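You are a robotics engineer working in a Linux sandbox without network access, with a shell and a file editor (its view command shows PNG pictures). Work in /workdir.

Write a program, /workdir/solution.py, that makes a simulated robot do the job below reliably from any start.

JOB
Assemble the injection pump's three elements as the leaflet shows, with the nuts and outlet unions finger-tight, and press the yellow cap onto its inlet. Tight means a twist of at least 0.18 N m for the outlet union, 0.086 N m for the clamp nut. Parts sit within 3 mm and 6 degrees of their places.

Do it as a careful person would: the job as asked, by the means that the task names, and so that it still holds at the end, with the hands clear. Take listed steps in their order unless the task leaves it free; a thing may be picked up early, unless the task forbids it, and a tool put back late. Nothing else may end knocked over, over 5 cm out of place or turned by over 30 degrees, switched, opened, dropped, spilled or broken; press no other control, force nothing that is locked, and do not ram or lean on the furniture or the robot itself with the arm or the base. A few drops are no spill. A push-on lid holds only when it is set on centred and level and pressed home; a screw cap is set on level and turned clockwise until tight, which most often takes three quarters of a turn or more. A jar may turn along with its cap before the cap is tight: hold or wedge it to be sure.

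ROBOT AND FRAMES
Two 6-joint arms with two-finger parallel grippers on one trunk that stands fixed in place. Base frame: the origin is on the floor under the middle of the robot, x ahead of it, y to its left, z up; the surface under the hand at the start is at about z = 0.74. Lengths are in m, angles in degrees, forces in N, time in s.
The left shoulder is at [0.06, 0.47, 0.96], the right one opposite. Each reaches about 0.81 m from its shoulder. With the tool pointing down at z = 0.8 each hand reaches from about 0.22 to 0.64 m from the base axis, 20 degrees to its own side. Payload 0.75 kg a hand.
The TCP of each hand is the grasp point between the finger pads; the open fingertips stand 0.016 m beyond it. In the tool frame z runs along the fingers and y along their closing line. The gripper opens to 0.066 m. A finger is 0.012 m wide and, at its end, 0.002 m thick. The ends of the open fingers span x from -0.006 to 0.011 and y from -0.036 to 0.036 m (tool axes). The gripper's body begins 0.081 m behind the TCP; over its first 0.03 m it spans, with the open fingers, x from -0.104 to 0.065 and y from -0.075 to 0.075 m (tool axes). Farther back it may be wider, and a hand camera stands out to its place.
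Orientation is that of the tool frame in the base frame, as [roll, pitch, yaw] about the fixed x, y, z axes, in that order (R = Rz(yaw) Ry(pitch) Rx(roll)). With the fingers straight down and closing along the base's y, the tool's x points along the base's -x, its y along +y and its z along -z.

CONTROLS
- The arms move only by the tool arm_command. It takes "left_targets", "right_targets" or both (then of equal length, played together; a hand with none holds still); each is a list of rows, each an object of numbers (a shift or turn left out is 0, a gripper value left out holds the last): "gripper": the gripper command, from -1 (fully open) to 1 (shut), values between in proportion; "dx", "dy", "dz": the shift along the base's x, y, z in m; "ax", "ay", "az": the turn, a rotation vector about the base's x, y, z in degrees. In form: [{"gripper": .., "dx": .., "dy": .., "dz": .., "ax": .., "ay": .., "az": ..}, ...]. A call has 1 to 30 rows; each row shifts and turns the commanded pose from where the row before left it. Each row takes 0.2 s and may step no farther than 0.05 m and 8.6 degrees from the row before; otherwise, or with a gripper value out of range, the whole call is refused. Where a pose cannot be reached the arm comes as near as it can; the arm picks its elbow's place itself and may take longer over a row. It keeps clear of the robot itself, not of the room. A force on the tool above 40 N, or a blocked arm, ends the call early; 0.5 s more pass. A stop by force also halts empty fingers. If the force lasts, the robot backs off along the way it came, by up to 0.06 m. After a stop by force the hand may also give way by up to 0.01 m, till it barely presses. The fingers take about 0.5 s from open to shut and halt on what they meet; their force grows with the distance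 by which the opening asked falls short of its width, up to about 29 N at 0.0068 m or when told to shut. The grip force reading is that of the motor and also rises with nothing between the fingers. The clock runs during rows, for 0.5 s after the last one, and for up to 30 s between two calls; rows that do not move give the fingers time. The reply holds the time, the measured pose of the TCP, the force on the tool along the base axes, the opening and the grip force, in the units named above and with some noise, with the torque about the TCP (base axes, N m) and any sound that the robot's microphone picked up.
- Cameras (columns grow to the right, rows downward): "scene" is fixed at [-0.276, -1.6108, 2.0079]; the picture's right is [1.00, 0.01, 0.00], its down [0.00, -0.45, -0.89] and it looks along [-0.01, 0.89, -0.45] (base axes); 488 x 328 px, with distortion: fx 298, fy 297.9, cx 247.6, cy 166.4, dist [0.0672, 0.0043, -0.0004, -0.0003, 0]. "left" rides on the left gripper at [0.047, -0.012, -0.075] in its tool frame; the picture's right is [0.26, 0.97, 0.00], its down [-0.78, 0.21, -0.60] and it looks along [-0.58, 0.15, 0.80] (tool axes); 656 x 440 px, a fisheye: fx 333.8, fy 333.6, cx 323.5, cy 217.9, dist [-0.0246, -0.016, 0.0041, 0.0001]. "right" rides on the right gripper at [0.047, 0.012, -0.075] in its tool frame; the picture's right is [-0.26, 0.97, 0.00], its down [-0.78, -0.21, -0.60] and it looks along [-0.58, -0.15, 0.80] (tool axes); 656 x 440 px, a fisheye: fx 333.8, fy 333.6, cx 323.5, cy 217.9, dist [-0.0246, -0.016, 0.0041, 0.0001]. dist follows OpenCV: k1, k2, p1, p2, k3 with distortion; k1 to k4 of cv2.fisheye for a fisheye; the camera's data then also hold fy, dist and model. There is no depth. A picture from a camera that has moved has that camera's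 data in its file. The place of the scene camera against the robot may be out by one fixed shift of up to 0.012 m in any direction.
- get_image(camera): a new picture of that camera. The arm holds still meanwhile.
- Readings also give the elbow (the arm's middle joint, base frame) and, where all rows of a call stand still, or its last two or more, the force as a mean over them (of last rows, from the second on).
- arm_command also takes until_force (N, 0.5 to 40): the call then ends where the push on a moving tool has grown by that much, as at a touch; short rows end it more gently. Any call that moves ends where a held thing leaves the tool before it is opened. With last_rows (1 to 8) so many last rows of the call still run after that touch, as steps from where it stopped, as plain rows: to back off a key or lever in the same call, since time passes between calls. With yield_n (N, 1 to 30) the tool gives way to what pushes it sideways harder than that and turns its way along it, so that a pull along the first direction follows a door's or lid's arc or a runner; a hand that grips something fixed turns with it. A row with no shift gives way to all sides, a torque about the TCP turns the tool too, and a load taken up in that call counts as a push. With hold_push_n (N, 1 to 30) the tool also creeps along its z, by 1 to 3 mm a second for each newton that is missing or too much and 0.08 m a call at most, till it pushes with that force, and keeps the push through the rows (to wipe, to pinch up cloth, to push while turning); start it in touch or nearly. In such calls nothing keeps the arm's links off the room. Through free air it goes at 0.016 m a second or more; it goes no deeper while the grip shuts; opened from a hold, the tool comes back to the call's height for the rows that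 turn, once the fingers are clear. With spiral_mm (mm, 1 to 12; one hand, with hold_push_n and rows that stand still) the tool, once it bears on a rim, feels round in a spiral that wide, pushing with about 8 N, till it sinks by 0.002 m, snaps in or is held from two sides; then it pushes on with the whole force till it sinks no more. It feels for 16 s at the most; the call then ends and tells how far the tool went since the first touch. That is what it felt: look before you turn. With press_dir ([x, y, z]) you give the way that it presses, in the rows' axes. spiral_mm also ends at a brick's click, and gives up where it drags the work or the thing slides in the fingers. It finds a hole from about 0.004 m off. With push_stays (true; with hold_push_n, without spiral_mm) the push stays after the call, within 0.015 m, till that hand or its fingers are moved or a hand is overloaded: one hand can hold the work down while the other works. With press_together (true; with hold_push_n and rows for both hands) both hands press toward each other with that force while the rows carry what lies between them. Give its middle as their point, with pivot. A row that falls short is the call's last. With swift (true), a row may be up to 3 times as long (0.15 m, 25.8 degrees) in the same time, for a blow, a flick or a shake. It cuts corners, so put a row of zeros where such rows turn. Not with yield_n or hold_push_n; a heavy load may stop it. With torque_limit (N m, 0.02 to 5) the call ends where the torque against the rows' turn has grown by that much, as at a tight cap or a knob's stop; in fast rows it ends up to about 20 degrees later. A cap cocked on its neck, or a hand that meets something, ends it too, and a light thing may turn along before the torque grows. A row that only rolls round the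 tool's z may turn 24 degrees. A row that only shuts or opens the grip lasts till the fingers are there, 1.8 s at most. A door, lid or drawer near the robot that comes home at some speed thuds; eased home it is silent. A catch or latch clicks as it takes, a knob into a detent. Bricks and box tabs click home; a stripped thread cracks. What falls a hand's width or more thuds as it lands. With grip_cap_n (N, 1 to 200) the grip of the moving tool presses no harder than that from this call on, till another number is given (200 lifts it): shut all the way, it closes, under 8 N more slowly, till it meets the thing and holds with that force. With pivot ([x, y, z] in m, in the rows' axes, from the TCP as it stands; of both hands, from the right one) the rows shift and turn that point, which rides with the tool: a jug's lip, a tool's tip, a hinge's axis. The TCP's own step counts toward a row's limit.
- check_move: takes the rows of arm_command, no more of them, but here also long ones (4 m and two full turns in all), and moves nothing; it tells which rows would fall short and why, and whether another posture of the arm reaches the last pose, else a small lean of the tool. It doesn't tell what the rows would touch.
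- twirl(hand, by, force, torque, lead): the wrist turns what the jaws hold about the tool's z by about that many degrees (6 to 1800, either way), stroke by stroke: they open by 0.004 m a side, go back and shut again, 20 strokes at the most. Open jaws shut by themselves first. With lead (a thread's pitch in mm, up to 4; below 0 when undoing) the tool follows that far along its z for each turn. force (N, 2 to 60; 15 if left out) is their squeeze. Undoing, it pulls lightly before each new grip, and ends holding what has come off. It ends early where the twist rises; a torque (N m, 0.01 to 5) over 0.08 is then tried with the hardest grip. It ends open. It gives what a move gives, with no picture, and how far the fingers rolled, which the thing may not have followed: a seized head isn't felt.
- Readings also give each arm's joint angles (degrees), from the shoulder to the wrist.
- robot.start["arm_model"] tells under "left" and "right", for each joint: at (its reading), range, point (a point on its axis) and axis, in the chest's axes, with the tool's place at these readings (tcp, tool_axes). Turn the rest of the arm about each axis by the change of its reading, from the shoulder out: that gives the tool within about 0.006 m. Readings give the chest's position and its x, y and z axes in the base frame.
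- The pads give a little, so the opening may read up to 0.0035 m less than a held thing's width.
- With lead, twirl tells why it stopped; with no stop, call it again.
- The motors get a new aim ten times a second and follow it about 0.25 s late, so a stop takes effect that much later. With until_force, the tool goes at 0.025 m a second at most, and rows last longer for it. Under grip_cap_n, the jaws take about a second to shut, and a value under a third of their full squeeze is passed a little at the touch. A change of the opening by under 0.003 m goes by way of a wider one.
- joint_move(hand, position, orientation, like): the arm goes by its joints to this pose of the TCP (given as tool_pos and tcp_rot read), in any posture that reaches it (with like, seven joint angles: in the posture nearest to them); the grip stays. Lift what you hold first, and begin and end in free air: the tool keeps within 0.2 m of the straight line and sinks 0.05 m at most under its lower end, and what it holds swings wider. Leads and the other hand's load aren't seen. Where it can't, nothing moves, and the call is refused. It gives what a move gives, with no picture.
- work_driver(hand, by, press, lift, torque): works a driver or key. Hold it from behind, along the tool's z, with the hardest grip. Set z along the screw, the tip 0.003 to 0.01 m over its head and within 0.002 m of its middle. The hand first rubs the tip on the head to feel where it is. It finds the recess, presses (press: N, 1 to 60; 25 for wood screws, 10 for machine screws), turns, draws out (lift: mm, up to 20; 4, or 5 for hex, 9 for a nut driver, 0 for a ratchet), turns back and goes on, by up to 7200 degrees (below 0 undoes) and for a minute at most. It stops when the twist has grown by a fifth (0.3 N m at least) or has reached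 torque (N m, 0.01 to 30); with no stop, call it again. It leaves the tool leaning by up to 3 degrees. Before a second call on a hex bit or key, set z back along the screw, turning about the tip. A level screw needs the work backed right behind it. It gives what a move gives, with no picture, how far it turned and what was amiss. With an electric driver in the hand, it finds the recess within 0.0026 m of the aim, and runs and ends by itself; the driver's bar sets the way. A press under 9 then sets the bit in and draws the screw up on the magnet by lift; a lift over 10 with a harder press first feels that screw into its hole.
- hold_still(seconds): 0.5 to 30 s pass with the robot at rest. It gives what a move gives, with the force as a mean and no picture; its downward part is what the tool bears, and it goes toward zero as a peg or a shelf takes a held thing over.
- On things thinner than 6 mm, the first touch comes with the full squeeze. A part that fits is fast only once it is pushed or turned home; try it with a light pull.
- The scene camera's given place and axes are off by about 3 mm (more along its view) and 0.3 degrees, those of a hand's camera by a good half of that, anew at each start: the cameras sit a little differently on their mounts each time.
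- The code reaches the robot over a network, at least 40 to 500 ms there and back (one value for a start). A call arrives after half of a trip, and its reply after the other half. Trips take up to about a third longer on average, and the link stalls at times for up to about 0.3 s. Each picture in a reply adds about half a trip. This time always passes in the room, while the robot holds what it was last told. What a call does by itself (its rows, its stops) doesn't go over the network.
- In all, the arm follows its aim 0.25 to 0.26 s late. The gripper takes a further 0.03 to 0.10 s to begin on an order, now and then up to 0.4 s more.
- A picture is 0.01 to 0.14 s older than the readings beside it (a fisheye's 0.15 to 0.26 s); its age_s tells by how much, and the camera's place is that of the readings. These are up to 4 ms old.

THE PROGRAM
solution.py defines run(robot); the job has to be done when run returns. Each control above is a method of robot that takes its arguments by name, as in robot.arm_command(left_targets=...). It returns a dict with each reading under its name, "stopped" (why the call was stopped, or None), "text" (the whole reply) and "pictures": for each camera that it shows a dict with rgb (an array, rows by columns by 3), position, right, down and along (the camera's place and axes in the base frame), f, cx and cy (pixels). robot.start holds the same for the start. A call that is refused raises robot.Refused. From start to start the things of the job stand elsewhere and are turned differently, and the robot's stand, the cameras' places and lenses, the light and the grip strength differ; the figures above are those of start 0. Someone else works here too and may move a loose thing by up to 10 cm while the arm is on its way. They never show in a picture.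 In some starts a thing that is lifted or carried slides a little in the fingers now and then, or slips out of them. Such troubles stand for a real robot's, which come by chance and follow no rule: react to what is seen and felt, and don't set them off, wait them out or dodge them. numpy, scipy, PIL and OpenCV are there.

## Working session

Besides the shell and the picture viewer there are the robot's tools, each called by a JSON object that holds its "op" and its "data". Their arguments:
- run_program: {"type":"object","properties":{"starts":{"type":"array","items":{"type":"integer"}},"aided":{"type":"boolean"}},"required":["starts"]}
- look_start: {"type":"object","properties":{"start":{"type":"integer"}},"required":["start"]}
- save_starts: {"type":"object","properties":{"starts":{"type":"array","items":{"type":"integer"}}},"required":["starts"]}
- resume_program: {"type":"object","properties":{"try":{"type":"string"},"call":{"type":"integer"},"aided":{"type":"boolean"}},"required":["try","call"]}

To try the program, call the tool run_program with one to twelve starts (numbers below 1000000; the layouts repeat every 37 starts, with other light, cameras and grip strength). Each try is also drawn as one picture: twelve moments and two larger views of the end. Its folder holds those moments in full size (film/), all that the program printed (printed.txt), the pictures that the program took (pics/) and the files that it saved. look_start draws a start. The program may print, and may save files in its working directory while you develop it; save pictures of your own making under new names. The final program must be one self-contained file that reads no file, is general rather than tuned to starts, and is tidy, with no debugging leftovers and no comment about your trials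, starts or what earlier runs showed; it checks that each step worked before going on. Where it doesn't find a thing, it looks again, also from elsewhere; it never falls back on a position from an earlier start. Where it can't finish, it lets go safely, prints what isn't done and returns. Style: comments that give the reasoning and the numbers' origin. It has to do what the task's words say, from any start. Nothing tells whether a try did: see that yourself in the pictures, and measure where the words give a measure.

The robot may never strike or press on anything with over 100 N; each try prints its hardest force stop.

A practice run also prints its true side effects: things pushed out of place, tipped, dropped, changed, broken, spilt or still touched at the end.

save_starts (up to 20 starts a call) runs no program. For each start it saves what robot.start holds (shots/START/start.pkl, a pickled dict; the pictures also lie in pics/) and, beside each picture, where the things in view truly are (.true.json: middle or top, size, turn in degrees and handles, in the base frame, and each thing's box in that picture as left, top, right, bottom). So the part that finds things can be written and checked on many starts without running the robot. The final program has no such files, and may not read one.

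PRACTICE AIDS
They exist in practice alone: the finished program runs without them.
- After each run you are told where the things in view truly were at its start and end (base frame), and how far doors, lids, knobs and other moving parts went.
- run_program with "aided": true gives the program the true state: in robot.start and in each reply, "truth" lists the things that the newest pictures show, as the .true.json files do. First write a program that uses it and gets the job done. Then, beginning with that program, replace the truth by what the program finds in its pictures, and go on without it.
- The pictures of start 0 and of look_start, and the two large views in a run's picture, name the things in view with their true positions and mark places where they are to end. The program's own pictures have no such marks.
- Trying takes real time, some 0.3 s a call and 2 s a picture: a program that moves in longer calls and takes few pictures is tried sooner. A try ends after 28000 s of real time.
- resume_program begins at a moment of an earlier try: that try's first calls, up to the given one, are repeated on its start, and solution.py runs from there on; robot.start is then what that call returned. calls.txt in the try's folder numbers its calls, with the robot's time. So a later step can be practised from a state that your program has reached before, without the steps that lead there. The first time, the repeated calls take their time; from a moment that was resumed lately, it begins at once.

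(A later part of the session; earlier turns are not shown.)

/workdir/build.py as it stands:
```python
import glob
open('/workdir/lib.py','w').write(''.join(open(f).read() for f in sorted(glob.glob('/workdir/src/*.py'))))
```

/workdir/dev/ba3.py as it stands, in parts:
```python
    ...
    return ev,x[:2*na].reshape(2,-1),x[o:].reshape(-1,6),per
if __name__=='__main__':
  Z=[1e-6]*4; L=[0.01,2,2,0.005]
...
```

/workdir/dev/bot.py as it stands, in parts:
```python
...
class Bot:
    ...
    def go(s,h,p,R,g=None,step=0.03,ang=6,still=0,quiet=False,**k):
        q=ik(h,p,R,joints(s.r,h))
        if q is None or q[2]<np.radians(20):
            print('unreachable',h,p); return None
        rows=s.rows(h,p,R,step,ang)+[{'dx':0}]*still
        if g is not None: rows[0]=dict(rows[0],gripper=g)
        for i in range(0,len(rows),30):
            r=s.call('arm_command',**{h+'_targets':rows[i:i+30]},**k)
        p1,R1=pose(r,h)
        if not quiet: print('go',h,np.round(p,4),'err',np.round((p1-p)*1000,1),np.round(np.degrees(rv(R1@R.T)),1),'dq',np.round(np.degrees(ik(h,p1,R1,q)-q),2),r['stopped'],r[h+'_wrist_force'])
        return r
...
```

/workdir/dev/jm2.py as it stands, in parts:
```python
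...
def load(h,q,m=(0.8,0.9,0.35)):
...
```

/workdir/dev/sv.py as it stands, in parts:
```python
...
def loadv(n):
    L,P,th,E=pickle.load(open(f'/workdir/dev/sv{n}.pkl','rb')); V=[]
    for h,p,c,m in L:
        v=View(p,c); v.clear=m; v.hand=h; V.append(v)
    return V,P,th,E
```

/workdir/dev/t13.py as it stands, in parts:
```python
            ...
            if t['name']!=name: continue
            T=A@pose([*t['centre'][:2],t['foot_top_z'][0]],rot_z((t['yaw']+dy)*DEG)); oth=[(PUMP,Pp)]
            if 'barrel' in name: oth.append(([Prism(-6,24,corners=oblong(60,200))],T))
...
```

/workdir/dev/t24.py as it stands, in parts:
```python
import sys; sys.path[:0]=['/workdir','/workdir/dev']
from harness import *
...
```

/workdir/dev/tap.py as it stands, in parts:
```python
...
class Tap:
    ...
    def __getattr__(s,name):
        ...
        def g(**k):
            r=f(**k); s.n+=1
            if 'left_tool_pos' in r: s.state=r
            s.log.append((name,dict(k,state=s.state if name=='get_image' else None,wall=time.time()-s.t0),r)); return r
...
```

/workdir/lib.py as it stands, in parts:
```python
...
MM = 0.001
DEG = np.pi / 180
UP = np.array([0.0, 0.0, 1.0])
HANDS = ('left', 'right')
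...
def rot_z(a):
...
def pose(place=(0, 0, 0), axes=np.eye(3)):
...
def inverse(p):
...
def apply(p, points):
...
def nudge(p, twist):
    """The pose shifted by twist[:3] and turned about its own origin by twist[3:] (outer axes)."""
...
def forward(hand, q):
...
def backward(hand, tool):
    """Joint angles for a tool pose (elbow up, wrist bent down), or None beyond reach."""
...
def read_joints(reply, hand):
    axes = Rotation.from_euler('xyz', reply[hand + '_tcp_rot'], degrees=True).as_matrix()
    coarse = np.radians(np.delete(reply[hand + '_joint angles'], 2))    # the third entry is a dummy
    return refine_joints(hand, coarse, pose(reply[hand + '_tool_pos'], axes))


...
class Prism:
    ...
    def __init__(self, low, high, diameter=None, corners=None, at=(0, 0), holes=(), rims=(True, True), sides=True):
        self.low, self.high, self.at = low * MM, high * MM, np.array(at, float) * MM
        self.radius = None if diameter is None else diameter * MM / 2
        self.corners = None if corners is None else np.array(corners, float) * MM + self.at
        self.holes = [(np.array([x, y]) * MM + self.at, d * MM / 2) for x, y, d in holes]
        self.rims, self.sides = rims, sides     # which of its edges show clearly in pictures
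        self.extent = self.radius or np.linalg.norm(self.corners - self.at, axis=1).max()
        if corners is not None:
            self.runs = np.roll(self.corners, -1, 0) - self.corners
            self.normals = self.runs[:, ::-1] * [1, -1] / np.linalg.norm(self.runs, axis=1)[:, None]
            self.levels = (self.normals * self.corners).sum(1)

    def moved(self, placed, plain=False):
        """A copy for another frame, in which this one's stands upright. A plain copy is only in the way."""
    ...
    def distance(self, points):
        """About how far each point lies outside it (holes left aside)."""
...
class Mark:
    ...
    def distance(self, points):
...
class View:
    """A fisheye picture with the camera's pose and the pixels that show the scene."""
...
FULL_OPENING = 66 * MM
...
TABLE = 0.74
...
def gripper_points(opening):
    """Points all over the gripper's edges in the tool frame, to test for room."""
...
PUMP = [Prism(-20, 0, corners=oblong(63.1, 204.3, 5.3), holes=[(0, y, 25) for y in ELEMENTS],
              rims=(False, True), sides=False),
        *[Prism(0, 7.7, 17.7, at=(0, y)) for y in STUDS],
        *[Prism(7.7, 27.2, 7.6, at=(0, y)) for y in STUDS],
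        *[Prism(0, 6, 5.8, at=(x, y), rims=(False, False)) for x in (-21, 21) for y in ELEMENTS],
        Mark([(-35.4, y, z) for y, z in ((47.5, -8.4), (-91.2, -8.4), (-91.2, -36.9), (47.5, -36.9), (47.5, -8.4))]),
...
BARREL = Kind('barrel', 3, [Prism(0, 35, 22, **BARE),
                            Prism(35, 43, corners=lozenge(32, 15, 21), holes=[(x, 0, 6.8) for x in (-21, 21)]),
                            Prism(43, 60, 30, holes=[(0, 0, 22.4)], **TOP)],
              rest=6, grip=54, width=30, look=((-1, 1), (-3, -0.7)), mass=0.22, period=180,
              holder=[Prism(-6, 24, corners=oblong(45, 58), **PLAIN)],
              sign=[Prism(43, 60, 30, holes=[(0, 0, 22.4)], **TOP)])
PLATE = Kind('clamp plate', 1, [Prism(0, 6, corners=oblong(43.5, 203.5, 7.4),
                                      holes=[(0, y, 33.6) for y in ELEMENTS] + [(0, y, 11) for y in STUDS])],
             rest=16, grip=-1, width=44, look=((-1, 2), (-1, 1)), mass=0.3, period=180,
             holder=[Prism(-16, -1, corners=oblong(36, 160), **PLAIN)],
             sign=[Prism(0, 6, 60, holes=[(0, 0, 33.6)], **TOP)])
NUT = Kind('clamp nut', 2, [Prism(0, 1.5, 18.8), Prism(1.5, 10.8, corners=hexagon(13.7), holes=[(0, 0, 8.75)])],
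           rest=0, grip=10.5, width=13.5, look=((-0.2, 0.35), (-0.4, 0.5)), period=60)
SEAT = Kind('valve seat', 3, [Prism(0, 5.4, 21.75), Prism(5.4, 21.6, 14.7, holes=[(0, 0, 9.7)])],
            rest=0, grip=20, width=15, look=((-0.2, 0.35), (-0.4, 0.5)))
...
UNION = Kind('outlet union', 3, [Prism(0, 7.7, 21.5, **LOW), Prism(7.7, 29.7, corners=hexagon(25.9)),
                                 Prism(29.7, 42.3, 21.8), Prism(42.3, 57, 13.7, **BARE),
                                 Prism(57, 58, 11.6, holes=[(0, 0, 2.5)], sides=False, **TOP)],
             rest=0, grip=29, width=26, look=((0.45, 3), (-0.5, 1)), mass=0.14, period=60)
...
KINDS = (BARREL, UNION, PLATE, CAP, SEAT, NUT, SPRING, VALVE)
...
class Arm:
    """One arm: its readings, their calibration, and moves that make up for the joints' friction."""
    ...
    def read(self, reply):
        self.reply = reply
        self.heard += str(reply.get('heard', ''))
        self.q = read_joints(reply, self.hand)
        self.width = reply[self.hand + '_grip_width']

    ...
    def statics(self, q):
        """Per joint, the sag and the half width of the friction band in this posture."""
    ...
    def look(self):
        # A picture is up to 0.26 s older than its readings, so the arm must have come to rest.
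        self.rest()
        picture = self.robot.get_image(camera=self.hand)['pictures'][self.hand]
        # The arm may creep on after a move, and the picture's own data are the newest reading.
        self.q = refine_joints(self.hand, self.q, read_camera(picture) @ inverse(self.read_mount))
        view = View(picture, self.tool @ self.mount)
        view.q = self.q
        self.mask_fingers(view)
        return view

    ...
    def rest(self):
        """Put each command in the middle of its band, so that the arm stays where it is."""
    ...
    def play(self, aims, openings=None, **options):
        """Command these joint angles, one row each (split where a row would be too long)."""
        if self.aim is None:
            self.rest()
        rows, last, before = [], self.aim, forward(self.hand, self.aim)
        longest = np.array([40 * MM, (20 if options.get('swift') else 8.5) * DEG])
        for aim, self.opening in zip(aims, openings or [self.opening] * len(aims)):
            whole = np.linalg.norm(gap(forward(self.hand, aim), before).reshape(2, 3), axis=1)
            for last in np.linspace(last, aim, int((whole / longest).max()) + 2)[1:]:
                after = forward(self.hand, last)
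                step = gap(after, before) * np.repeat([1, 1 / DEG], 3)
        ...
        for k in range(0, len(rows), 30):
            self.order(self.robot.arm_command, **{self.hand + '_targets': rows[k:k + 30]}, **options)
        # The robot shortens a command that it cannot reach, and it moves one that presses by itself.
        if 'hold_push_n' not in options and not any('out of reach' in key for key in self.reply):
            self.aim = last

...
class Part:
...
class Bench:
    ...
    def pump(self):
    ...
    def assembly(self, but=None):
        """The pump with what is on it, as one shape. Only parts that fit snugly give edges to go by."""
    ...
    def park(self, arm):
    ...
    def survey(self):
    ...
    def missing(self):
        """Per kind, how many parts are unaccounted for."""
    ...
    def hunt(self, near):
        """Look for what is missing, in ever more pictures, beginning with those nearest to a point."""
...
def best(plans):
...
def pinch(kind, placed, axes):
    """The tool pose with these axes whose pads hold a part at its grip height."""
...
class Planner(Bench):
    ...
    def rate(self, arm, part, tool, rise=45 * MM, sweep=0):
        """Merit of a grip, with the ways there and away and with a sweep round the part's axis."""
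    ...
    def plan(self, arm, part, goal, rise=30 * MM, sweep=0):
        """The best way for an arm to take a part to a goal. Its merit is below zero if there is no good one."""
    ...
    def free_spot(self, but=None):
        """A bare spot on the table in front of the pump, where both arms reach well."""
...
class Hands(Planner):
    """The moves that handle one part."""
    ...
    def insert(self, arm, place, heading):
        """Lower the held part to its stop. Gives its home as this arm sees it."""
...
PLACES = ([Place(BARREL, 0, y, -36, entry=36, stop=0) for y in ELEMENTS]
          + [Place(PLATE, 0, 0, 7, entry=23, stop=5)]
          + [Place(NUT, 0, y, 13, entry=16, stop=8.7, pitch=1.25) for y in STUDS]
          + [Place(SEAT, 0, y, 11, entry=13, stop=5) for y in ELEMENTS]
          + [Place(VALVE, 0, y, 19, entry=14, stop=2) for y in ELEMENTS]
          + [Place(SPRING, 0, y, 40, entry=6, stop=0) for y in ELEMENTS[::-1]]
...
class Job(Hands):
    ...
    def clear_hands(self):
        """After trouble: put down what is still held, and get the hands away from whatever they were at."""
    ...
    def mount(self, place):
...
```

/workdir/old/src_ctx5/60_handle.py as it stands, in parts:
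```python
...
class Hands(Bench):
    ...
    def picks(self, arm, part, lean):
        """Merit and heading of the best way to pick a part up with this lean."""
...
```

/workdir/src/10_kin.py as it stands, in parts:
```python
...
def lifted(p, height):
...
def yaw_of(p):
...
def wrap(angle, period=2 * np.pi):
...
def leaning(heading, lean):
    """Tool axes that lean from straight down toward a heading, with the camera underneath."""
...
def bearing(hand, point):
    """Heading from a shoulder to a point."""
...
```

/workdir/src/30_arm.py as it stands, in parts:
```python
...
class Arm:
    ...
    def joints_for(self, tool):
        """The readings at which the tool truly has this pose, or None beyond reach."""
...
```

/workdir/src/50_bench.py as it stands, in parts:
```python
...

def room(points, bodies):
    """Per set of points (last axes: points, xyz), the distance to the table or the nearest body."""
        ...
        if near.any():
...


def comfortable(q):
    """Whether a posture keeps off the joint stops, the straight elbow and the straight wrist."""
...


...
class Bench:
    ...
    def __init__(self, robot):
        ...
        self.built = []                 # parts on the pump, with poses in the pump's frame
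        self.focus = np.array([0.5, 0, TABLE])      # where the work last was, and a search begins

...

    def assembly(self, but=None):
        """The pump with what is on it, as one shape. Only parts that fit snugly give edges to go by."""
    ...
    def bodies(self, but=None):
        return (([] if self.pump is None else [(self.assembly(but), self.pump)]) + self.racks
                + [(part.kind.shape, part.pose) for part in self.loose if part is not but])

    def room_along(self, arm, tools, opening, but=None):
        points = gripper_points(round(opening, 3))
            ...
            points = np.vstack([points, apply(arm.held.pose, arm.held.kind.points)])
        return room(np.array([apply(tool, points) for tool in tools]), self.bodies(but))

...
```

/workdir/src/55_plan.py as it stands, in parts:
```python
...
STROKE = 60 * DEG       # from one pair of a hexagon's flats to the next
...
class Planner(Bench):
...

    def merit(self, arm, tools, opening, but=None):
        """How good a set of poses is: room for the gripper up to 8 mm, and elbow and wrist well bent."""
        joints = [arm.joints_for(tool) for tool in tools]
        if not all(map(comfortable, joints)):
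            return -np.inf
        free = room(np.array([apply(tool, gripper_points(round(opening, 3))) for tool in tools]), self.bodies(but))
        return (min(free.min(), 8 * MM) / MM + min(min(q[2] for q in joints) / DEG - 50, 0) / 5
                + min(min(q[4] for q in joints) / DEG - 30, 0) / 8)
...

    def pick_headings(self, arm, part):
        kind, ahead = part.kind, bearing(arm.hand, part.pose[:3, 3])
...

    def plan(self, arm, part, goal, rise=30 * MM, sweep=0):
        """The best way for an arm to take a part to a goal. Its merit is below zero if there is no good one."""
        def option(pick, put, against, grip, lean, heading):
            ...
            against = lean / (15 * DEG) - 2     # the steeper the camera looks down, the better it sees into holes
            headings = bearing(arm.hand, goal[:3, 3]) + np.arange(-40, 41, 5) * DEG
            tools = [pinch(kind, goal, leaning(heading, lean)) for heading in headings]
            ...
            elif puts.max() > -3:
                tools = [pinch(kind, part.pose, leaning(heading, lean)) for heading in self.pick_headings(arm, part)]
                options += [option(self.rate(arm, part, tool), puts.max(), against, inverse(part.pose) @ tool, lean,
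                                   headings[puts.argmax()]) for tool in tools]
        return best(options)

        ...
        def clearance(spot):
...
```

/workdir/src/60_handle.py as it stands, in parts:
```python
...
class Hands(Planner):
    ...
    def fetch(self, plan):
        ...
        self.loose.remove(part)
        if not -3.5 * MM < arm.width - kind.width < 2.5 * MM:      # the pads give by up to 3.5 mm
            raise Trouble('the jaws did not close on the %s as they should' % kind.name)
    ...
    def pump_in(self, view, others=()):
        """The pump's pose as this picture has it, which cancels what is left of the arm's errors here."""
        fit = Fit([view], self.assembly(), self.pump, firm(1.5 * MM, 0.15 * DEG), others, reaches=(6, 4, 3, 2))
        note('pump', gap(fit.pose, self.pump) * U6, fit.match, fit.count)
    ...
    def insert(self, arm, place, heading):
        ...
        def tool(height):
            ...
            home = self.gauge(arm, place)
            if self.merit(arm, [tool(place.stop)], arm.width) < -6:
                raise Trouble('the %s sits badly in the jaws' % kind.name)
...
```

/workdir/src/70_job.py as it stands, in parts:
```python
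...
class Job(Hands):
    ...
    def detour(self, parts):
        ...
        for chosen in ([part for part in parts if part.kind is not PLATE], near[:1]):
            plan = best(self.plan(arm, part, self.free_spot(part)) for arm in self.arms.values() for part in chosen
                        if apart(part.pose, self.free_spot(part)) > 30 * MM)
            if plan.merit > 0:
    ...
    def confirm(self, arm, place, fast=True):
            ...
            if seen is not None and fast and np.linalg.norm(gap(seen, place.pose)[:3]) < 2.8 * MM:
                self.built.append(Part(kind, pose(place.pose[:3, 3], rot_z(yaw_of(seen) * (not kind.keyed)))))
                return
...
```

```bash
cd /workdir; cp dev/harness.py old/harness_ctx5.py; cat > dev/harness.py <<'EOF'
import sys; sys.path[:0]=['/workdir','/workdir/dev']
import pickle,time,io,os,json,traceback
import lib
from lib import *
np.set_printoptions(precision=2,suppress=True,linewidth=170)
U6=np.repeat([1000,1/DEG],3)
TRUE_PUMP=np.array([0.565,0.030,0.863])
class Tap:
    """logs every call; pictures go to separate files"""
    cur=None
    def __init__(s,robot,n=0):
        s._r=robot; s.start=robot.start; s.Refused=robot.Refused; s.log=[]; s.t0=time.time(); s.state=robot.start; s.n=n; s.truth={}; s.wait=0; s.pics=0; Tap.cur=s
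    def __getattr__(s,name):
        f=getattr(s._r,name)
        def g(**k):
            t=time.time()
            try: r=f(**k)
            except s.Refused as e: s.n+=1; note('REFUSED',name,str(e)[:200]); raise
            s.n+=1; s.wait+=time.time()-t
            if 'left_tool_pos' in r: s.state=r
            if name=='get_image': s.last=r; s.pics+=1
            if r.get('heard') or r.get('stopped') or any('reach' in a for a in r): note('!!',name,r.get('heard'),r.get('stopped'),[a for a in r if 'reach' in a])
            s.log.append((s.n,name,{a:(b if not a.endswith('targets') else np.array([list(x.values()) for x in b],np.float32)) for a,b in k.items()},{a:b for a,b in r.items() if a not in('pictures','text') or (a=='text' and r.get('stopped'))},time.time()-t)); return r
        return g
    def save(s): pickle.dump(s.log,open('log.pkl','wb')); print('wall %.0f (robot %.0f) cpu %.0f calls %d pics %d'%(time.time()-s.t0,s.wait,time.process_time(),s.n,s.pics))
KN={k.name:k for k in KINDS}
def pid(o):
    if isinstance(o,Tap): return 'robot'
    if isinstance(o,Kind): return 'kind:'+o.name
    for k in KINDS:
        if o is k.holder: return 'hold:'+k.name
class P(pickle.Pickler): persistent_id=staticmethod(pid)
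def dump(o,f):
    with open(f,'wb') as h: P(h).dump(o)
def undump(f,robot=None):
    u=pickle.Unpickler(open(f,'rb')); u.persistent_load=lambda p: robot if p=='robot' else KN[p[5:]] if p[:4]=='kind' else KN[p[5:]].holder; return u.load()
def checkpoint(job,name,R): dump((R.n,job),'ck_%s.pkl'%name); note('== ck',name,'call',R.n,'t',R.state.get('t'),'wall',int(time.time()-R.t0))
def resume(robot,name=None):
    """finds the newest checkpoint of this start whose readings match robot.start"""
    import glob
    if not robot.start.get('t'): return Tap(robot),None,None
    st=os.getcwd().split('_')[-1]; best=None
    for f in sorted(glob.glob('/workdir/runs/*_%s/ck_%s.pkl'%(st,name or '*')),key=os.path.getmtime,reverse=True)[:300]:
        R=Tap(robot)
        try: n,job=undump(f,R)
        except Exception as e: continue
        rep=max((a.reply for a in job.arms.values()),key=lambda r:r['t'])
        d=max(np.abs(np.array(rep[h+'_tool_pos'])-robot.start[h+'_tool_pos']).max() for h in HANDS)*1000+abs(rep['t']-robot.start['t'])/max(10,0.03*rep['t'])
        if best is None or d<best[0]-0.3: best=(d,f,R,n,job)
    if best is None or best[0]>8: raise SystemExit('no checkpoint for t=%s %s'%(robot.start['t'],best and best[:2]))
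    d,f,R,n,job=best; R.n=n; Tap.cur=R; print('resumed from',f[14:],'%.1f'%d)
    job.__class__=Job
    for k,v in Job(R).__dict__.items(): job.__dict__.setdefault(k,v)
    for a in job.arms.values():
        for k,v in Arm(R,a.hand).__dict__.items(): a.__dict__.setdefault(k,v)
        a.read(robot.start); a.aim=None; a.trim=np.zeros(6)
    return R,job,os.path.basename(f)[3:-4]
_look=Arm.look
def look(self):
    v=_look(self); R=self.robot
    if isinstance(R,Tap):
        v.n=R.n; v.truth=R.last.get('truth'); J=getattr(Tap,'job',None)
        os.makedirs('v',exist_ok=True); dump(dict(hand=self.hand,picture=v.picture,camera=v.camera,clear=np.packbits(v.clear),q=v.q,tool=self.tool,width=self.width,held=self.held,truth=v.truth,mount=self.mount,
            world=J and (J.pump,J.loose,J.built,J.racks)),'v/%04d.pkl'%R.n)
    return v
Arm.look=look
def loadview(run,n):
    import glob
    d=undump(glob.glob(f'/workdir/runs/{run}*/v/%04d.pkl'%n if '_' not in run else f'/workdir/runs/{run}/v/%04d.pkl'%n)[0]); v=View(d['picture'],d['camera']); v.clear=np.unpackbits(d['clear']).reshape(440,656)
    for k in ('hand','q','tool','width','held','truth','mount','world'): setattr(v,k,d.get(k))
    v.n=n; return v
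def viewlist(run):
    import glob
    return sorted(int(os.path.basename(f)[:4]) for f in glob.glob(f'/workdir/runs/{run}*/v/*.pkl' if '_' not in run else f'/workdir/runs/{run}/v/*.pkl'))
def truth(v,name):
    T=v.reply.get('truth') if isinstance(v,Arm) else getattr(v,'truth',None)
    return [(t['centre'],t['yaw'],t.get('tilt'),t['foot_top_z']) for t in (T or []) if name.split()[-1] in t['name'].split()[-1]]
def fmt(x): return ('%.2f'%x if abs(x)>0.07 or x==0 else '%.4f'%x) if isinstance(x,float) else '['+' '.join('%.1f'%y for y in x.round(1)+0)+']' if isinstance(x,np.ndarray) else str(x)
OUT=[None]
def note(*w):
    line='%s '%(Tap.cur.n if Tap.cur else '')+' '.join(map(fmt,w))
    if OUT[0]: OUT[0].write(line+'\n'); OUT[0].flush()
    else: print(line)
def Truth(v,kind,placed,B):
    """true centre minus that of this pose (mm, pump axes); true yaw, tilt; true foot height over the pump's top"""
    T=truth(v,kind.name)
    if not T: return 'T-'
    q=apply(inverse(B.pump),apply(placed,kind.height/2*UP))+TRUE_PUMP
    t=min(T,key=lambda t:np.linalg.norm(np.array(t[0])-q)); d=(np.array(t[0])-q)*1000
    return 'T%s y%d t%s z%d'%(fmt(d),t[1],t[2],round((t[3][0]-TRUE_PUMP[2])*1000)) if np.linalg.norm(d)<130 else 'T--'
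def note_trouble(B):
    note('TROUBLE',traceback.format_exc().strip().split('\n')[-1][:200],[l.split(' in ')[-1] for l in traceback.format_exc().split('\n') if 'File' in l])
    if Tap.cur: checkpoint(B,'trouble%d'%Tap.cur.n,Tap.cur)
lib.note=note; lib.U6=U6; lib.Truth=Truth; lib.note_trouble=note_trouble
def full(robot,only=None):
    """the whole job, going on after failures"""
    OUT[0]=open('notes.txt','w'); R,B,name=resume(robot); failed=[]
    try:
        if B is None:
            Tap.job=B=Job(R); B.todo=list(range(len(PLACES))); B.survey(); B.hunt(B.focus); note('missing',[k.name for k in B.missing()]); checkpoint(B,'survey',R)
        Tap.job=B
        if not hasattr(B,'todo'): B.todo=list(range(len(B.built),len(PLACES)))
        if name and name.startswith('trouble'): B.clear_hands(); B.hunt(B.focus)
        while B.todo:
            k=B.todo[0]; place=PLACES[k]
            if (only is None or k in only) and not any(f.kind is PLATE and place.kind is NUT or np.allclose(f.pose[:2,3],place.pose[:2,3]) and f.kind is not PLATE and place.kind is not PLATE for f in failed):
                note('-----',place.name)
                try: B.mount(place)
                except Exception as e:
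                    print('FAILED',place.name,repr(e)[:150]); note('FAILED',traceback.format_exc()); failed.append(place)
                    if not any(p.kind is place.kind for p in B.loose): place.kind.count-=1
                    try: B.clear_hands()
                    except Exception as e: note('FAILED to clear',repr(e))
                    if len(failed)>3: break
            B.todo.pop(0); checkpoint(B,'p%02d'%k,R)
        for a in B.arms.values(): B.park(a)
        print('built',len(B.built))
    finally: R.save()
EOF
cat > dev/mock.py <<'EOF'
# kinematic dry run of the job's logic on stored layouts
import sys; sys.path[:0]=['/workdir','/workdir/dev']
from harness import *
import harness,glob
class Robot:
    class Refused(Exception): pass
    def __init__(s,n):
        s.start=pickle.load(open(f'/workdir/shots/{n}/start.pkl','rb')); s.r=dict(s.start); s.cmd={h:forward(h,read_joints(s.start,h)) for h in HANDS}; s.kind=None; s.calls=0; s.least=1
    def go(s,h):
        q=backward(h,s.cmd[h]); assert q is not None,'unreachable'
        a=s.job.arms[h]; q=q+a.statics(q)[0]-a.trim; T=forward(h,q); s.r=dict(s.r,stopped=None)
        s.r.update({h+'_tool_pos':list(T[:3,3]),h+'_tcp_rot':list(Rotation.from_matrix(T[:3,:3]).as_euler('xyz',degrees=True)),h+'_joint angles':list(np.insert(q/DEG,2,0))}); return s.r
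    def joint_move(s,hand,position,orientation,like):
        s.calls+=1; s.cmd[hand]=pose(position,Rotation.from_euler('xyz',orientation,degrees=True).as_matrix()); return s.go(hand)
    def arm_command(s,**k):
        s.calls+=1; h=[x for x in HANDS if x+'_targets' in k][0]; assert 0<len(k[h+'_targets'])<=30
        for r in k[h+'_targets']:
            d=np.array([r[x] for x in 'dx dy dz ax ay az'.split()]); assert np.linalg.norm(d[:3])<0.05*(3 if k.get('swift') else 1) and np.linalg.norm(d[3:])<8.6*(3 if k.get('swift') else 1),d
            s.cmd[h]=nudge(s.cmd[h],d*np.repeat([1,DEG],3))
        w=(1-r['gripper'])/2*FULL_OPENING
        s.r[h+'_grip_width']=w if w>1e-4 else s.kind.width+np.random.uniform(-1,0.5)*MM
        r=s.go(h); r['heard']='snap' if 'hold_push_n' in k else ''; return r
class FakeFit:
    def __init__(s,views,prisms,start,*a,**k): s.pose=start; s.match=0.7; s.count=200
    def sure(s,*a): return True
lib.Fit=FakeFit
def look(self): self.rest(); return None
Arm.look=look
_fetch=Hands.fetch
def fetch(self,plan):
    plan.arm.robot.kind=plan.part.kind; print(' %s%s:%.1f/%.0f'%(plan.arm.hand[0],plan.part.kind.name.split()[-1][:3],plan.merit,plan.lean/DEG),end=''); return _fetch(self,plan)
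Hands.fetch=fetch
def layout(n):
    th={}
    if n<10:
        for t in pickle.load(open(f'/workdir/dev/sv{n}.pkl','rb'))[2]: th[t['name'],tuple(t['centre'])]=t
    else:
        for f in glob.glob(f'/workdir/shots/{n}/pics/*.true.json'):
            J=json.load(open(f))
            for t in (J if isinstance(J,list) else J['things']): th[t['name'],tuple(t['centre'])]=t
    return list(th.values())
def make(n):
    R=Robot(n); B=R.job=Job(R); rs=np.random.RandomState(n); sh=np.r_[rs.uniform(-10,10,2)*MM,0]
    B.calibration.pump=pose(TRUE_PUMP+sh)
    for t in layout(n):
        K=[k for k in KINDS if k.name.split()[-1]==t['name'].split()[-1]]
        if K:
            K=K[0]; p=Part(K,pose(np.r_[t['centre'][:2],t['foot_top_z'][0]]+sh,rot_z((t['yaw']+90)*DEG))); B.loose.append(p)
            if K.holder: B.racks.append((K.holder,p.pose))
    return R,B
if __name__=='__main__':
  for n in map(int,sys.argv[1:]):
    harness.OUT[0]=open('/tmp/mock%d.txt'%n,'w'); R,B=make(n); t=time.time(); print('\n#',n,[(k.name,c) for k,c in B.missing().items()],end='')
    B.hunt=lambda *a:None
    for place in PLACES:
        if any(p.kind is place.kind for p in B.loose):
            try: B.mount(place); print(' |',end='')
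            except Trouble as e: print('FAIL',e)
    print(' calls',R.calls,'%.0fs'%(time.time()-t))
EOF
python3 - <<'EOF'
import json
print(str(json.load(open('/workdir/shots/12/pics/000_scene.true.json')))[:400])
EOF
time python3 dev/mock.py 0
```

```text
{'time_s': 0.0, 'things': [{'name': 'flanged barrel', 'centre': [0.65, 0.363, 0.776], 'size': [0.032, 0.057, 0.06], 'yaw': -90.0, 'tilt': 0, 'foot_top_z': [0.746, 0.806]}, {'name': 'valve seat', 'centre': [0.515, 0.394, 0.751], 'size': [0.022, 0.022, 0.022], 'yaw': -52.0, 'tilt': 0, 'foot_top_z': [0.74, 0.762]}, {'name': 'delivery valve', 'centre': [0.495, 0.353, 0.759], 'size': [0.012, 0.012, 0.0

# 0 [] lbar:9.8/45 | lbar:10.9/35 | lbar:11.6/25 | rpla:3.6/0clamp plate: the clamp plate sits badly in the jaws
 lsea:11.2/25clamp plate: no clamp plate can be gripped
clamp plate: no clamp plate can be gripped
clamp plate: no clamp plate can be gripped
clamp plate: no clamp plate can be gripped
FAIL the clamp plate could not be fitted
 rnut:8.1/30 | rnut:11.3/15 lnut:6.2/45 | rsea:10.0/40 | lsea:10.3/35 | lsea:10.8/25 | lval:7.0/40 | lval:8.0/30 | lval:9.2/25 | rspr:6.2/55 | rspr:9.7/50 | rspr:10.1/40 | runi:12.1/15 luni:7.4/35 | runi:9.9/45 | lcap:8.5/25outlet union at y = 50 mm: no outlet union can be gripped
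outlet union at y = 50 mm: no outlet union can be gripped
outlet union at y = 50 mm: no outlet union can be gripped
outlet union at y = 50 mm: no outlet union can be gripped
outlet union at y = 50 mm: no outlet union can be gripped
FAIL the outlet union at y = 50 mm could not be fitted
 lcap:10.2/25 | calls 890 149s
real	2m30.157s
user	2m30.467s
sys	0m0.307s
```

```bash
cd /workdir; cat > dev/t30.py <<'EOF'
from mock import *
import cProfile,pstats
R,B=make(0)
for place in PLACES[:-2]:
    p=[p for p in B.loose if p.kind is place.kind][0]; B.loose.remove(p); B.built.append(Part(place.kind,place.pose))
place=PLACES[-2]; part=[p for p in B.loose if p.kind is UNION][0]; part.pose=B.free_spot(); home=B.pump@place.pose
print(len(gripper_points(0.04)),len(B.assembly()))
pr=cProfile.Profile(); pr.enable()
for h in HANDS:
  arm=B.arms[h]
  for lean in range(25,56,5):
    print(h,lean,np.array([B.rate(arm,part,pinch(UNION,home,leaning(bearing(h,home[:3,3])+d*DEG,lean*DEG)),0.053,STROKE) for d in range(-40,41,10)]).round(1))
pr.disable(); pstats.Stats(pr).sort_stats('cumtime').print_stats(10)
EOF
cd dev; python3 t30.py | cut -c1-150
```

```text
866 65
left 25 [-inf -inf -inf  5.3  6.5  5.3 -inf -inf -inf]
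left 30 [-inf -inf  4.9  7.1  8.   7.1  3.3 -inf -inf]
left 35 [-inf -inf  6.4  7.7  8.   7.7  4.9 -inf -inf]
left 40 [-inf  4.4  7.5  7.7  8.   7.7  6.2 -1.3 -inf]
left 45 [-inf  4.4  6.6  6.8  7.   6.8  5.4 -1.8 -inf]
left 50 [-inf  4.1  5.5  5.8  5.9  5.8  3.7 -1.8 -inf]
left 55 [-inf -inf -inf -inf -inf -inf -inf -inf -inf]
right 25 [-inf -inf -inf -inf -inf -inf -inf -inf -inf]
right 30 [-inf -inf -inf -inf -inf -inf -inf -inf -inf]
right 35 [-inf -inf -inf -inf -inf -inf -inf -inf -inf]
right 40 [-inf -inf -inf -inf -inf -inf -inf -inf -inf]
right 45 [-inf -inf -inf -inf -inf -inf -inf -inf -inf]
right 50 [-inf -inf -inf -inf -inf -inf -inf -inf -inf]
right 55 [-inf -inf -inf -inf -inf -inf -inf -inf -inf]
         129958 function calls (129832 primitive calls) in 0.843 seconds

   Ordered by: cumulative time
   List reduced from 128 to 10 due to restriction <10>

   ncalls  tottime  percall  cumtime  percall filename:lineno(function)
      126    0.006    0.000    0.829    0.007 /workdir/lib.py:1247(rate)
      126    0.004    0.000    0.805    0.006 /workdir/lib.py:1238(merit)
       34    0.052    0.002    0.596    0.018 /workdir/lib.py:1020(room)
     2142    0.253    0.000    0.429    0.000 /workdir/lib.py:252(distance)
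     4420    0.241    0.000    0.241    0.000 {method 'reduce' of 'numpy.ufunc' objects}
     1008    0.012    0.000    0.123    0.000 /workdir/lib.py:639(joints_for)
      816    0.001    0.000    0.068    0.000 {method 'max' of 'numpy.ndarray' objects}
       34    0.000    0.000    0.067    0.002 /workdir/lib.py:1065(bodies)
```

```bash
cd /workdir; python3 - <<'EOF'
s=open('src/50_bench.py').read()
a=s.index("def room("); b=s.index("def comfortable")
s=s[:a]+'''def room(points, bodies, enough):
    """Per set of points (last axes: points, xyz), the distance to the table or the nearest body, up to enough."""
    flat = points.reshape(-1, 3)
    least = np.minimum(flat[:, 2] - TABLE, enough)
    lowest, low, high = flat[:, 2].min(), flat[:, :2].min(0), flat[:, :2].max(0)
    for prisms, placed in bodies:
        for prism in prisms:
            if isinstance(prism, Mark) or placed[2, 3] + prism.high + enough < lowest:
                continue
            middle, reach = placed[:2, :2] @ prism.at + placed[:2, 3], prism.extent + enough
            if np.all((low - reach < middle) & (middle < high + reach)):
                near = np.flatnonzero(flat[:, 2] < placed[2, 3] + prism.high + enough)
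                near = near[np.abs(flat[near, :2] - middle).max(1) < reach]
                least[near] = np.minimum(least[near], prism.distance(apply(inverse(placed), flat[near])))
    return least.reshape(points.shape[:-1]).min(-1)


'''+s[b:]
s=s.replace("return room(np.array([apply(tool, points) for tool in tools]), self.bodies(but))","return room(np.array([apply(tool, points) for tool in tools]), self.bodies(), 30 * MM)")
s=s.replace("def room_along(self, arm, tools, opening, but=None):","def room_along(self, arm, tools, opening):")
a=s.index("    def assembly("); b=s.index("    def room_along")
s=s[:a]+'''    def add_built(self, part):
        """Only parts that fit snugly give edges to go by; the others are just in the way."""
        self.built.append(part)
        self.assembly = self.assembly + [prism.moved(part.pose, plain=part.kind not in (BARREL, SEAT))
                                         for prism in part.kind.shape]

    def bodies(self, but=None):
        return (([] if self.pump is None else [(self.assembly, self.pump)]) + self.racks
                + [(part.kind.shape, part.pose) for part in self.loose if part is not but])

'''+s[b:]
s=s.replace("        self.focus =","        self.assembly = PUMP            # the pump with these, as one shape\n        self.focus =",1)
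open('src/50_bench.py','w').write(s)
for f in ('src/60_handle.py',):
    s=open(f).read().replace("self.assembly()","self.assembly")
    s=s.replace("if self.merit(arm, [tool(place.stop)], arm.width) < -6:","if self.clearance([tool(place.stop)], arm.width) < -4 * MM:")
    open(f,'w').write(s)
s=open('src/70_job.py').read().replace("self.built.append(","self.add_built("); open('src/70_job.py','w').write(s)
s=open('src/55_plan.py').read()
s=s.replace('''    def merit(self, arm''','''    def clearance(self, tools, opening, but=None):
        points = gripper_points(round(opening, 3))
        return room(np.array([apply(tool, points) for tool in tools]), self.bodies(but), 8 * MM).min()

    def merit(self, arm''').replace('''        free = room(np.array([apply(tool, gripper_points(round(opening, 3))) for tool in tools]), self.bodies(but))
        return (min(free.min(), 8 * MM) / MM + min''','''        return (self.clearance(tools, opening, but) / MM + min''').replace('''        joints = [arm.joints_for(tool) for tool in tools]
        if not all(map(comfortable, joints)):
            return -np.inf
''','''        joints = list(itertools.takewhile(comfortable, map(arm.joints_for, tools)))
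        if len(joints) < len(tools):
            return -np.inf
''').replace("np.arange(-40, 41, 5) * DEG","np.arange(-40, 41, 5 if kind.keyed else 10) * DEG")
open('src/55_plan.py','w').write(s)
s=open('dev/t30.py').read().replace("B.built.append","B.add_built").replace("assembly()","assembly"); open('dev/t30.py','w').write(s)
EOF
python3 build.py; cd dev; python3 t30.py | cut -c1-150 | tail -22; cat > t31.py <<'EOF'
from mock import *
R,B=make(0)
for part in [p for p in B.loose if p.kind is UNION]:
  print(part.pose[:3,3]*1000,yaw_of(part.pose)/DEG)
  arm=B.arms['right']
  for lean in range(15,56,10):
    print(lean,np.array([B.rate(arm,part,pinch(UNION,part.pose,leaning(h,lean*DEG))) for h in B.pick_headings(arm,part)]).round(1), np.array([B.rate(arm,part,pinch(UNION,B.free_spot(),leaning(bearing('right',B.free_spot()[:3,3])+d*DEG,lean*DEG))) for d in range(-40,41,20)]).round(1))
EOF
python3 t31.py
```

```text
right 40 [-inf -inf -inf -inf -inf -inf -inf -inf -inf]
right 45 [-inf -inf -inf -inf -inf -inf -inf -inf -inf]
right 50 [-inf -inf -inf -inf -inf -inf -inf -inf -inf]
right 55 [-inf -inf -inf -inf -inf -inf -inf -inf -inf]
         64174 function calls (64048 primitive calls) in 0.216 seconds

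   Ordered by: cumulative time
   List reduced from 119 to 10 due to restriction <10>

   ncalls  tottime  percall  cumtime  percall filename:lineno(function)
      126    0.005    0.000    0.205    0.002 /workdir/lib.py:1255(rate)
      126    0.002    0.000    0.183    0.001 /workdir/lib.py:1247(merit)
       34    0.000    0.000    0.101    0.003 /workdir/lib.py:1243(clearance)
       34    0.030    0.001    0.095    0.003 /workdir/lib.py:1020(room)
      517    0.007    0.000    0.070    0.000 /workdir/lib.py:639(joints_for)
      517    0.020    0.000    0.037    0.000 /workdir/lib.py:123(backward)
     2231    0.036    0.000    0.036    0.000 {method 'reduce' of 'numpy.ufunc' objects}
     3646    0.009    0.000    0.023    0.000 /workdir/lib.py:48(pose)
      539    0.000    0.000    0.021    0.000 {method 'max' of 'numpy.ndarray' objects}


[ 676.98 -120.7   740.  ] 10.0
15 [-inf -inf -inf -inf -inf] [7.  7.5 8.  7.5 7. ]
25 [-inf -inf -inf -inf -inf] [7.  7.5 8.  7.5 7. ]
35 [-inf -inf -inf -inf -inf] [7.  6.5 5.9 6.5 7. ]
45 [ -inf  -inf -25.9  -inf  -inf] [  7.   6. -inf   6.   7.]
55 [ -inf  -inf -29.4  -inf  -inf] [ 7.   6.8 -inf  6.8  7. ]
[ 575.98 -217.7   740.  ] 0.0
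15 [-inf -2.9  7.3  7.2  3.5] [7.  7.5 8.  7.5 7. ]
25 [ -inf -15.6   7.3   7.1  -inf] [7.  7.5 8.  7.5 7. ]
35 [ -inf -24.5   6.8   7.1  -inf] [7.  6.5 5.9 6.5 7. ]
45 [-inf -inf  6.6  7.1 -inf] [  7.   6. -inf   6.   7.]
55 [-inf -inf  7.3  6.  -inf] [ 7.   6.8 -inf  6.8  7. ]
[ 578.98 -326.7   740.  ] -11.0
15 [-inf  5.8  7.3  7.2  5.7] [7.  7.5 8.  7.5 7. ]
25 [-inf  5.8  7.3  7.2  5.7] [7.  7.5 8.  7.5 7. ]
35 [-inf  2.6  6.4  6.9  5.6] [7.  6.5 5.9 6.5 7. ]
45 [-inf -4.4  6.6  7.2  4.2] [  7.   6. -inf   6.   7.]
55 [-inf -5.3  7.3  7.1 -inf] [ 7.   6.8 -inf  6.8  7. ]
```

```bash
cd /workdir; python3 - <<'EOF'
s=open('src/55_plan.py').read()
a=s.index("    def pick_headings("); b=s.index("    def plan(")
s=s[:a]+'''    def picks(self, arm, part, lean, anyhow):
        """Tool poses that pick a part up, each with what speaks against it.

        The jaws should meet a hexagon's flats. Just to move it, a union's round collar will do as well."""
        kind, ahead = part.kind, bearing(arm.hand, part.pose[:3, 3])
        around = ahead + np.arange(-100, 101, 12.5) * DEG
        ways = [(0, heading, 0) for heading in around]
        if kind.period == STROKE:
            flats = ahead + wrap(yaw_of(part.pose) - ahead, STROKE) + np.arange(-2, 3) * STROKE
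            ways = [(0, heading, 0) for heading in flats]
            if anyhow and kind is UNION:
                ways += [(10 * MM, heading, 2) for heading in around]
            elif anyhow:
                ways += [(0, heading + askew * DEG, 4) for heading in flats for askew in (-14, 14)]
        return [(pinch(kind, lifted(part.pose, up), leaning(heading, lean)), against) for up, heading, against in ways]

'''+s[b:]
s=s.replace("def plan(self, arm, part, goal, rise=30 * MM, sweep=0):","def plan(self, arm, part, goal, rise=30 * MM, sweep=0, anyhow=False):")
s=s.replace('''                tools = [pinch(kind, part.pose, leaning(heading, lean)) for heading in self.pick_headings(arm, part)]
                options += [option(self.rate(arm, part, tool), puts.max(), against, inverse(part.pose) @ tool, lean,
                                   headings[puts.argmax()]) for tool in tools]
''','''                options += [option(self.rate(arm, part, tool), puts.max(), against + more, inverse(part.pose) @ tool,
                                   lean, headings[puts.argmax()]) for tool, more in self.picks(arm, part, lean, anyhow)]
''')
open('src/55_plan.py','w').write(s)
s=open('src/70_job.py').read()
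s=s.replace('''self.plan(arm, part, self.free_spot(part)) for arm in self.arms.values() for part in chosen
                        if apart''','''self.plan(arm, part, self.free_spot(part), anyhow=True) for arm in self.arms.values()
                        for part in chosen if apart''')
open('src/70_job.py','w').write(s)
s=open('src/60_handle.py').read()
s=s.replace("if not -3.5 * MM < arm.width - kind.width < 2.5 * MM:      # the pads give by up to 3.5 mm","if not 0.72 < arm.width / kind.width < 1.2:         # the pads give a little")
open('src/60_handle.py','w').write(s)
EOF
python3 build.py; (python3 dev/mock.py 0 1 2 3 4 > /tmp/a.txt 2>&1 &  python3 dev/mock.py 5 6 7 8 9 > /tmp/b.txt 2>&1; wait); cat /tmp/a.txt /tmp/b.txt | cut -c1-700
```

```text
# 0 [] lbar:9.8/45 | lbar:10.9/35 | lbar:11.6/25 | rpla:3.6/0clamp plate: the clamp plate sits badly in the jaws
 lsea:11.2/25clamp plate: no clamp plate can be gripped
clamp plate: no clamp plate can be gripped
clamp plate: no clamp plate can be gripped
clamp plate: no clamp plate can be gripped
FAIL the clamp plate could not be fitted
 rnut:8.1/30 | rnut:11.3/15 lnut:6.2/45 | rsea:10.0/40 | lsea:10.3/35 | lsea:10.8/25 | lval:7.0/40 | lval:8.0/30 | lval:9.2/25 | rspr:6.2/55 | rspr:9.7/50 | rspr:10.1/40 | runi:12.1/15 luni:7.4/35 | runi:9.9/45 | lcap:8.5/25outlet union at y = 50 mm: no outlet union can be gripped
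outlet union at y = 50 mm: no outlet union can be gripped
outlet union at y = 50 mm: no outlet union can be gripped
outlet union at y = 50 mm: no outlet union can be gripped
outlet union at y = 50 mm: no outlet union can be gripped
FAIL the outlet union at y = 50 mm could not be fitted
 lcap:10.2/25 | calls 898 32s

# 1 [] lbar:9.8/45 | lbar:10.9/35 | lbar:11.6/25 | rpla:5.3/0clamp plate: the clamp plate sits badly in the jaws
 lsea:10.8/25clamp plate: no clamp plate can be gripped
clamp plate: no clamp plate can be gripped
clamp plate: no clamp plate can be gripped
clamp plate: no clamp plate can be gripped
FAIL the clamp plate could not be fitted
 rnut:8.4/25 | rnut:11.2/15 lnut:4.5/30 | rsea:10.0/40 | lsea:10.4/35 | lsea:11.2/25 | lval:7.1/40 | lval:8.1/30 | lval:9.2/25 | rspr:6.4/55 | rspr:9.8/50 | rspr:10.1/40 | runi:12.5/15 luni:7.7/35 | runi:9.9/40 | runi:11.4/15 luni:11.8/30 | lcap:11.7/15 | calls 975 30s

# 2 [] lbar:9.8/45 | lbar:10.8/35 | lbar:11.1/30 | rpla:6.6/0clamp plate: the clamp plate sits badly in the jaws
 runi:12.0/15clamp plate: no clamp plate can be gripped
clamp plate: no clamp plate can be gripped
clamp plate: no clamp plate can be gripped
clamp plate: no clamp plate can be gripped
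FAIL the clamp plate could not be fitted
 rnut:9.1/25 | rnut:10.5/15clamp nut at y = 90 mm: no clamp nut can be gripped
clamp nut at y = 90 mm: no clamp nut can be gripped
clamp nut at y = 90 mm: no clamp nut can be gripped
clamp nut at y = 90 mm: no clamp nut can be gripped
clamp nut at y = 90 mm: no clamp nut can be gripped
FAIL the clamp nut at y = 90 mm could not be fitted
 lsea:9.4/45 | lsea:10.3/35 | lsea:9.8/35valve seat at y = 50 mm: the valve seat sits badly in the jaws
 lsea:4.3/40valve seat at y = 50 mm: the valve seat sits badly in the jaws
 lsea:4.2/40valve seat at y = 50 mm: the valve seat sits badly in the jaws
 lsea:4.2/40valve seat at y = 50 mm: the valve seat sits badly in the jaws
 lsea:4.2/40valve seat at y = 50 mm: the valve seat sits badly in the jaws
FAIL the valve seat at y = 50 mm could not be fitted
 lval:6.7/40 | lval:7.6/35 | lval:9.0/25 | rspr:7.8/55 | rspr:9.8/45 | rspr:10.1/40 | luni:6.3/35 | runi:9.8/40 | runi:11.3/15 luni:11.8/30 | lcap:11.8/15 | calls 928 28s

# 3 [] lbar:9.8/45 | lbar:10.9/35 | lbar:11.6/25 | rpla:4.9/0clamp plate: the clamp plate sits badly in the jaws
 runi:12.0/15clamp plate: no clamp plate can be gripped
clamp plate: no clamp plate can be gripped
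clamp plate: no clamp plate can be gripped
clamp plate: no clamp plate can be gripped
FAIL the clamp plate could not be fitted
 rnut:8.1/30 | rnut:7.8/15clamp nut at y = 90 mm: no clamp nut can be gripped
clamp nut at y = 90 mm: no clamp nut can be gripped
clamp nut at y = 90 mm: no clamp nut can be gripped
clamp nut at y = 90 mm: no clamp nut can be gripped
clamp nut at y = 90 mm: no clamp nut can be gripped
FAIL the clamp nut at y = 90 mm could not be fitted
 lsea:9.7/45 | lsea:10.4/35 | lsea:11.2/25 | lval:7.0/40 | lval:8.0/30 | lval:9.2/25 | rspr:6.2/55 | rspr:9.8/50 | rspr:10.1/40 | luni:7.4/35 | runi:9.6/40 | runi:12.7/15 luni:11.8/30 | lcap:11.8/15 | calls 861 31s

# 4 [] lbar:9.8/45 | lbar:10.8/35 | lbar:11.1/30 | rpla:3.9/0clamp plate: the clamp plate sits badly in the jaws
 rspr:12.4/15clamp plate: no clamp plate can be gripped
clamp plate: no clamp plate can be gripped
clamp plate: no clamp plate can be gripped
clamp plate: no clamp plate can be gripped
FAIL the clamp plate could not be fitted
 rnut:7.8/30 | rnut:10.5/15 lnut:6.3/45 | lsea:9.4/45 | lsea:10.3/35 | lsea:10.5/25 | lval:6.6/40 | lval:7.6/35 | lval:8.9/25 | lspr:12.0/30 | rspr:9.6/50 | rspr:10.1/40 | runi:12.2/15 luni:5.8/35 | runi:9.7/45 | runi:12.1/15 luni:11.6/30 | lcap:11.8/15 | calls 961 37s

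# 5 [] lbar:10.2/40 | lbar:10.8/30 | lbar:11.3/25 | rpla:5.1/0clamp plate: the clamp plate sits badly in the jaws
 runi:12.6/15clamp plate: no clamp plate can be gripped
clamp plate: no clamp plate can be gripped
clamp plate: no clamp plate can be gripped
clamp plate: no clamp plate can be gripped
FAIL the clamp plate could not be fitted
 rnut:8.7/25 | rnut:10.2/15clamp nut at y = 90 mm: no clamp nut can be gripped
clamp nut at y = 90 mm: no clamp nut can be gripped
clamp nut at y = 90 mm: no clamp nut can be gripped
clamp nut at y = 90 mm: no clamp nut can be gripped
clamp nut at y = 90 mm: no clamp nut can be gripped
FAIL the clamp nut at y = 90 mm could not be fitted
 lsea:9.8/40 | lsea:10.6/30 | lsea:10.8/25 | lval:7.2/40 | lval:8.3/30 | lval:10.0/20 | rspr:6.5/55 | rspr:9.7/50 | rspr:10.1/40 | luni:8.7/30 | runi:10.0/40 | runi:12.7/15 luni:11.8/30 | lcap:10.2/15 | calls 861 27s

# 6 [] lbar:9.8/45 | lbar:10.7/35 | lbar:11.1/30 | rpla:4.6/0clamp plate: the clamp plate sits badly in the jaws
 lsea:11.2/25clamp plate: no clamp plate can be gripped
clamp plate: no clamp plate can be gripped
clamp plate: no clamp plate can be gripped
clamp plate: no clamp plate can be gripped
FAIL the clamp plate could not be fitted
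 rnut:8.2/30 | rnut:9.7/15 lnut:4.9/30 | rsea:10.0/40 | lsea:10.0/40 | lsea:5.8/30 | lval:6.5/45 | lval:7.6/35 | lval:8.9/25 | rspr:6.3/55 | rspr:9.8/50 | rspr:10.1/40 | runi:12.5/15 luni:5.5/35 | runi:9.8/40 | runi:11.2/15 luni:11.4/30 | lcap:9.8/20 | calls 990 28s

# 7 [] lbar:10.3/40 | lbar:11.0/30 | lbar:11.3/25 | rpla:6.1/0clamp plate: the clamp plate sits badly in the jaws
 runi:12.5/15clamp plate: no clamp plate can be gripped
clamp plate: no clamp plate can be gripped
clamp plate: no clamp plate can be gripped
clamp plate: no clamp plate can be gripped
FAIL the clamp plate could not be fitted
 rnut:9.8/30 | rnut:10.2/15clamp nut at y = 90 mm: no clamp nut can be gripped
clamp nut at y = 90 mm: no clamp nut can be gripped
clamp nut at y = 90 mm: no clamp nut can be gripped
clamp nut at y = 90 mm: no clamp nut can be gripped
clamp nut at y = 90 mm: no clamp nut can be gripped
FAIL the clamp nut at y = 90 mm could not be fitted
 lsea:9.9/40 | lsea:10.7/30 | lsea:11.0/25 | lval:7.2/40 | lval:8.4/30 | lval:10.0/20 | rspr:7.0/55 | rspr:9.7/50 | rspr:10.1/40 | luni:8.8/30 | runi:10.1/40 | runi:12.7/15 luni:11.8/30 | lcap:10.3/15 | calls 832 26s

# 8 [] lbar:9.9/45 | lbar:10.9/35 | lbar:11.5/25 | runi:12.4/15 rpla:2.8/0clamp plate: the clamp plate sits badly in the jaws
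 runi:11.3/20clamp plate: no clamp plate can be gripped
clamp plate: no clamp plate can be gripped
clamp plate: no clamp plate can be gripped
clamp plate: no clamp plate can be gripped
FAIL the clamp plate could not be fitted
 rnut:8.4/30 | rnut:10.8/15 lnut:11.0/20 | lsea:9.7/45 | lsea:10.2/35 | lsea:10.7/25 | lval:7.0/40 | lval:8.0/30 | lval:9.1/25 | rspr:4.7/55 | rspr:9.6/50 | rspr:10.1/40 | luni:6.8/35 | runi:9.6/45 | luni:10.3/30 | lcap:11.8/15 | calls 961 30s

# 9 [] lbar:10.1/40 | lbar:10.9/35 | lbar:11.6/25 | rpla:6.9/0clamp plate: the clamp plate sits badly in the jaws
 lsea:11.0/25clamp plate: no clamp plate can be gripped
clamp plate: no clamp plate can be gripped
clamp plate: no clamp plate can be gripped
clamp plate: no clamp plate can be gripped
FAIL the clamp plate could not be fitted
 rnut:8.8/25 | rnut:11.3/15 lnut:4.9/30 | rsea:10.0/35 | lsea:10.4/30 | lsea:10.8/25 | lval:7.1/40 | lval:8.3/30 | lval:9.8/20 | rspr:7.6/55 | rspr:9.8/45 | rspr:10.1/40 | runi:12.6/15 luni:8.4/35 | runi:9.9/40 | runi:12.1/15 luni:11.8/30 | lcap:10.7/15 | calls 963 41s
```

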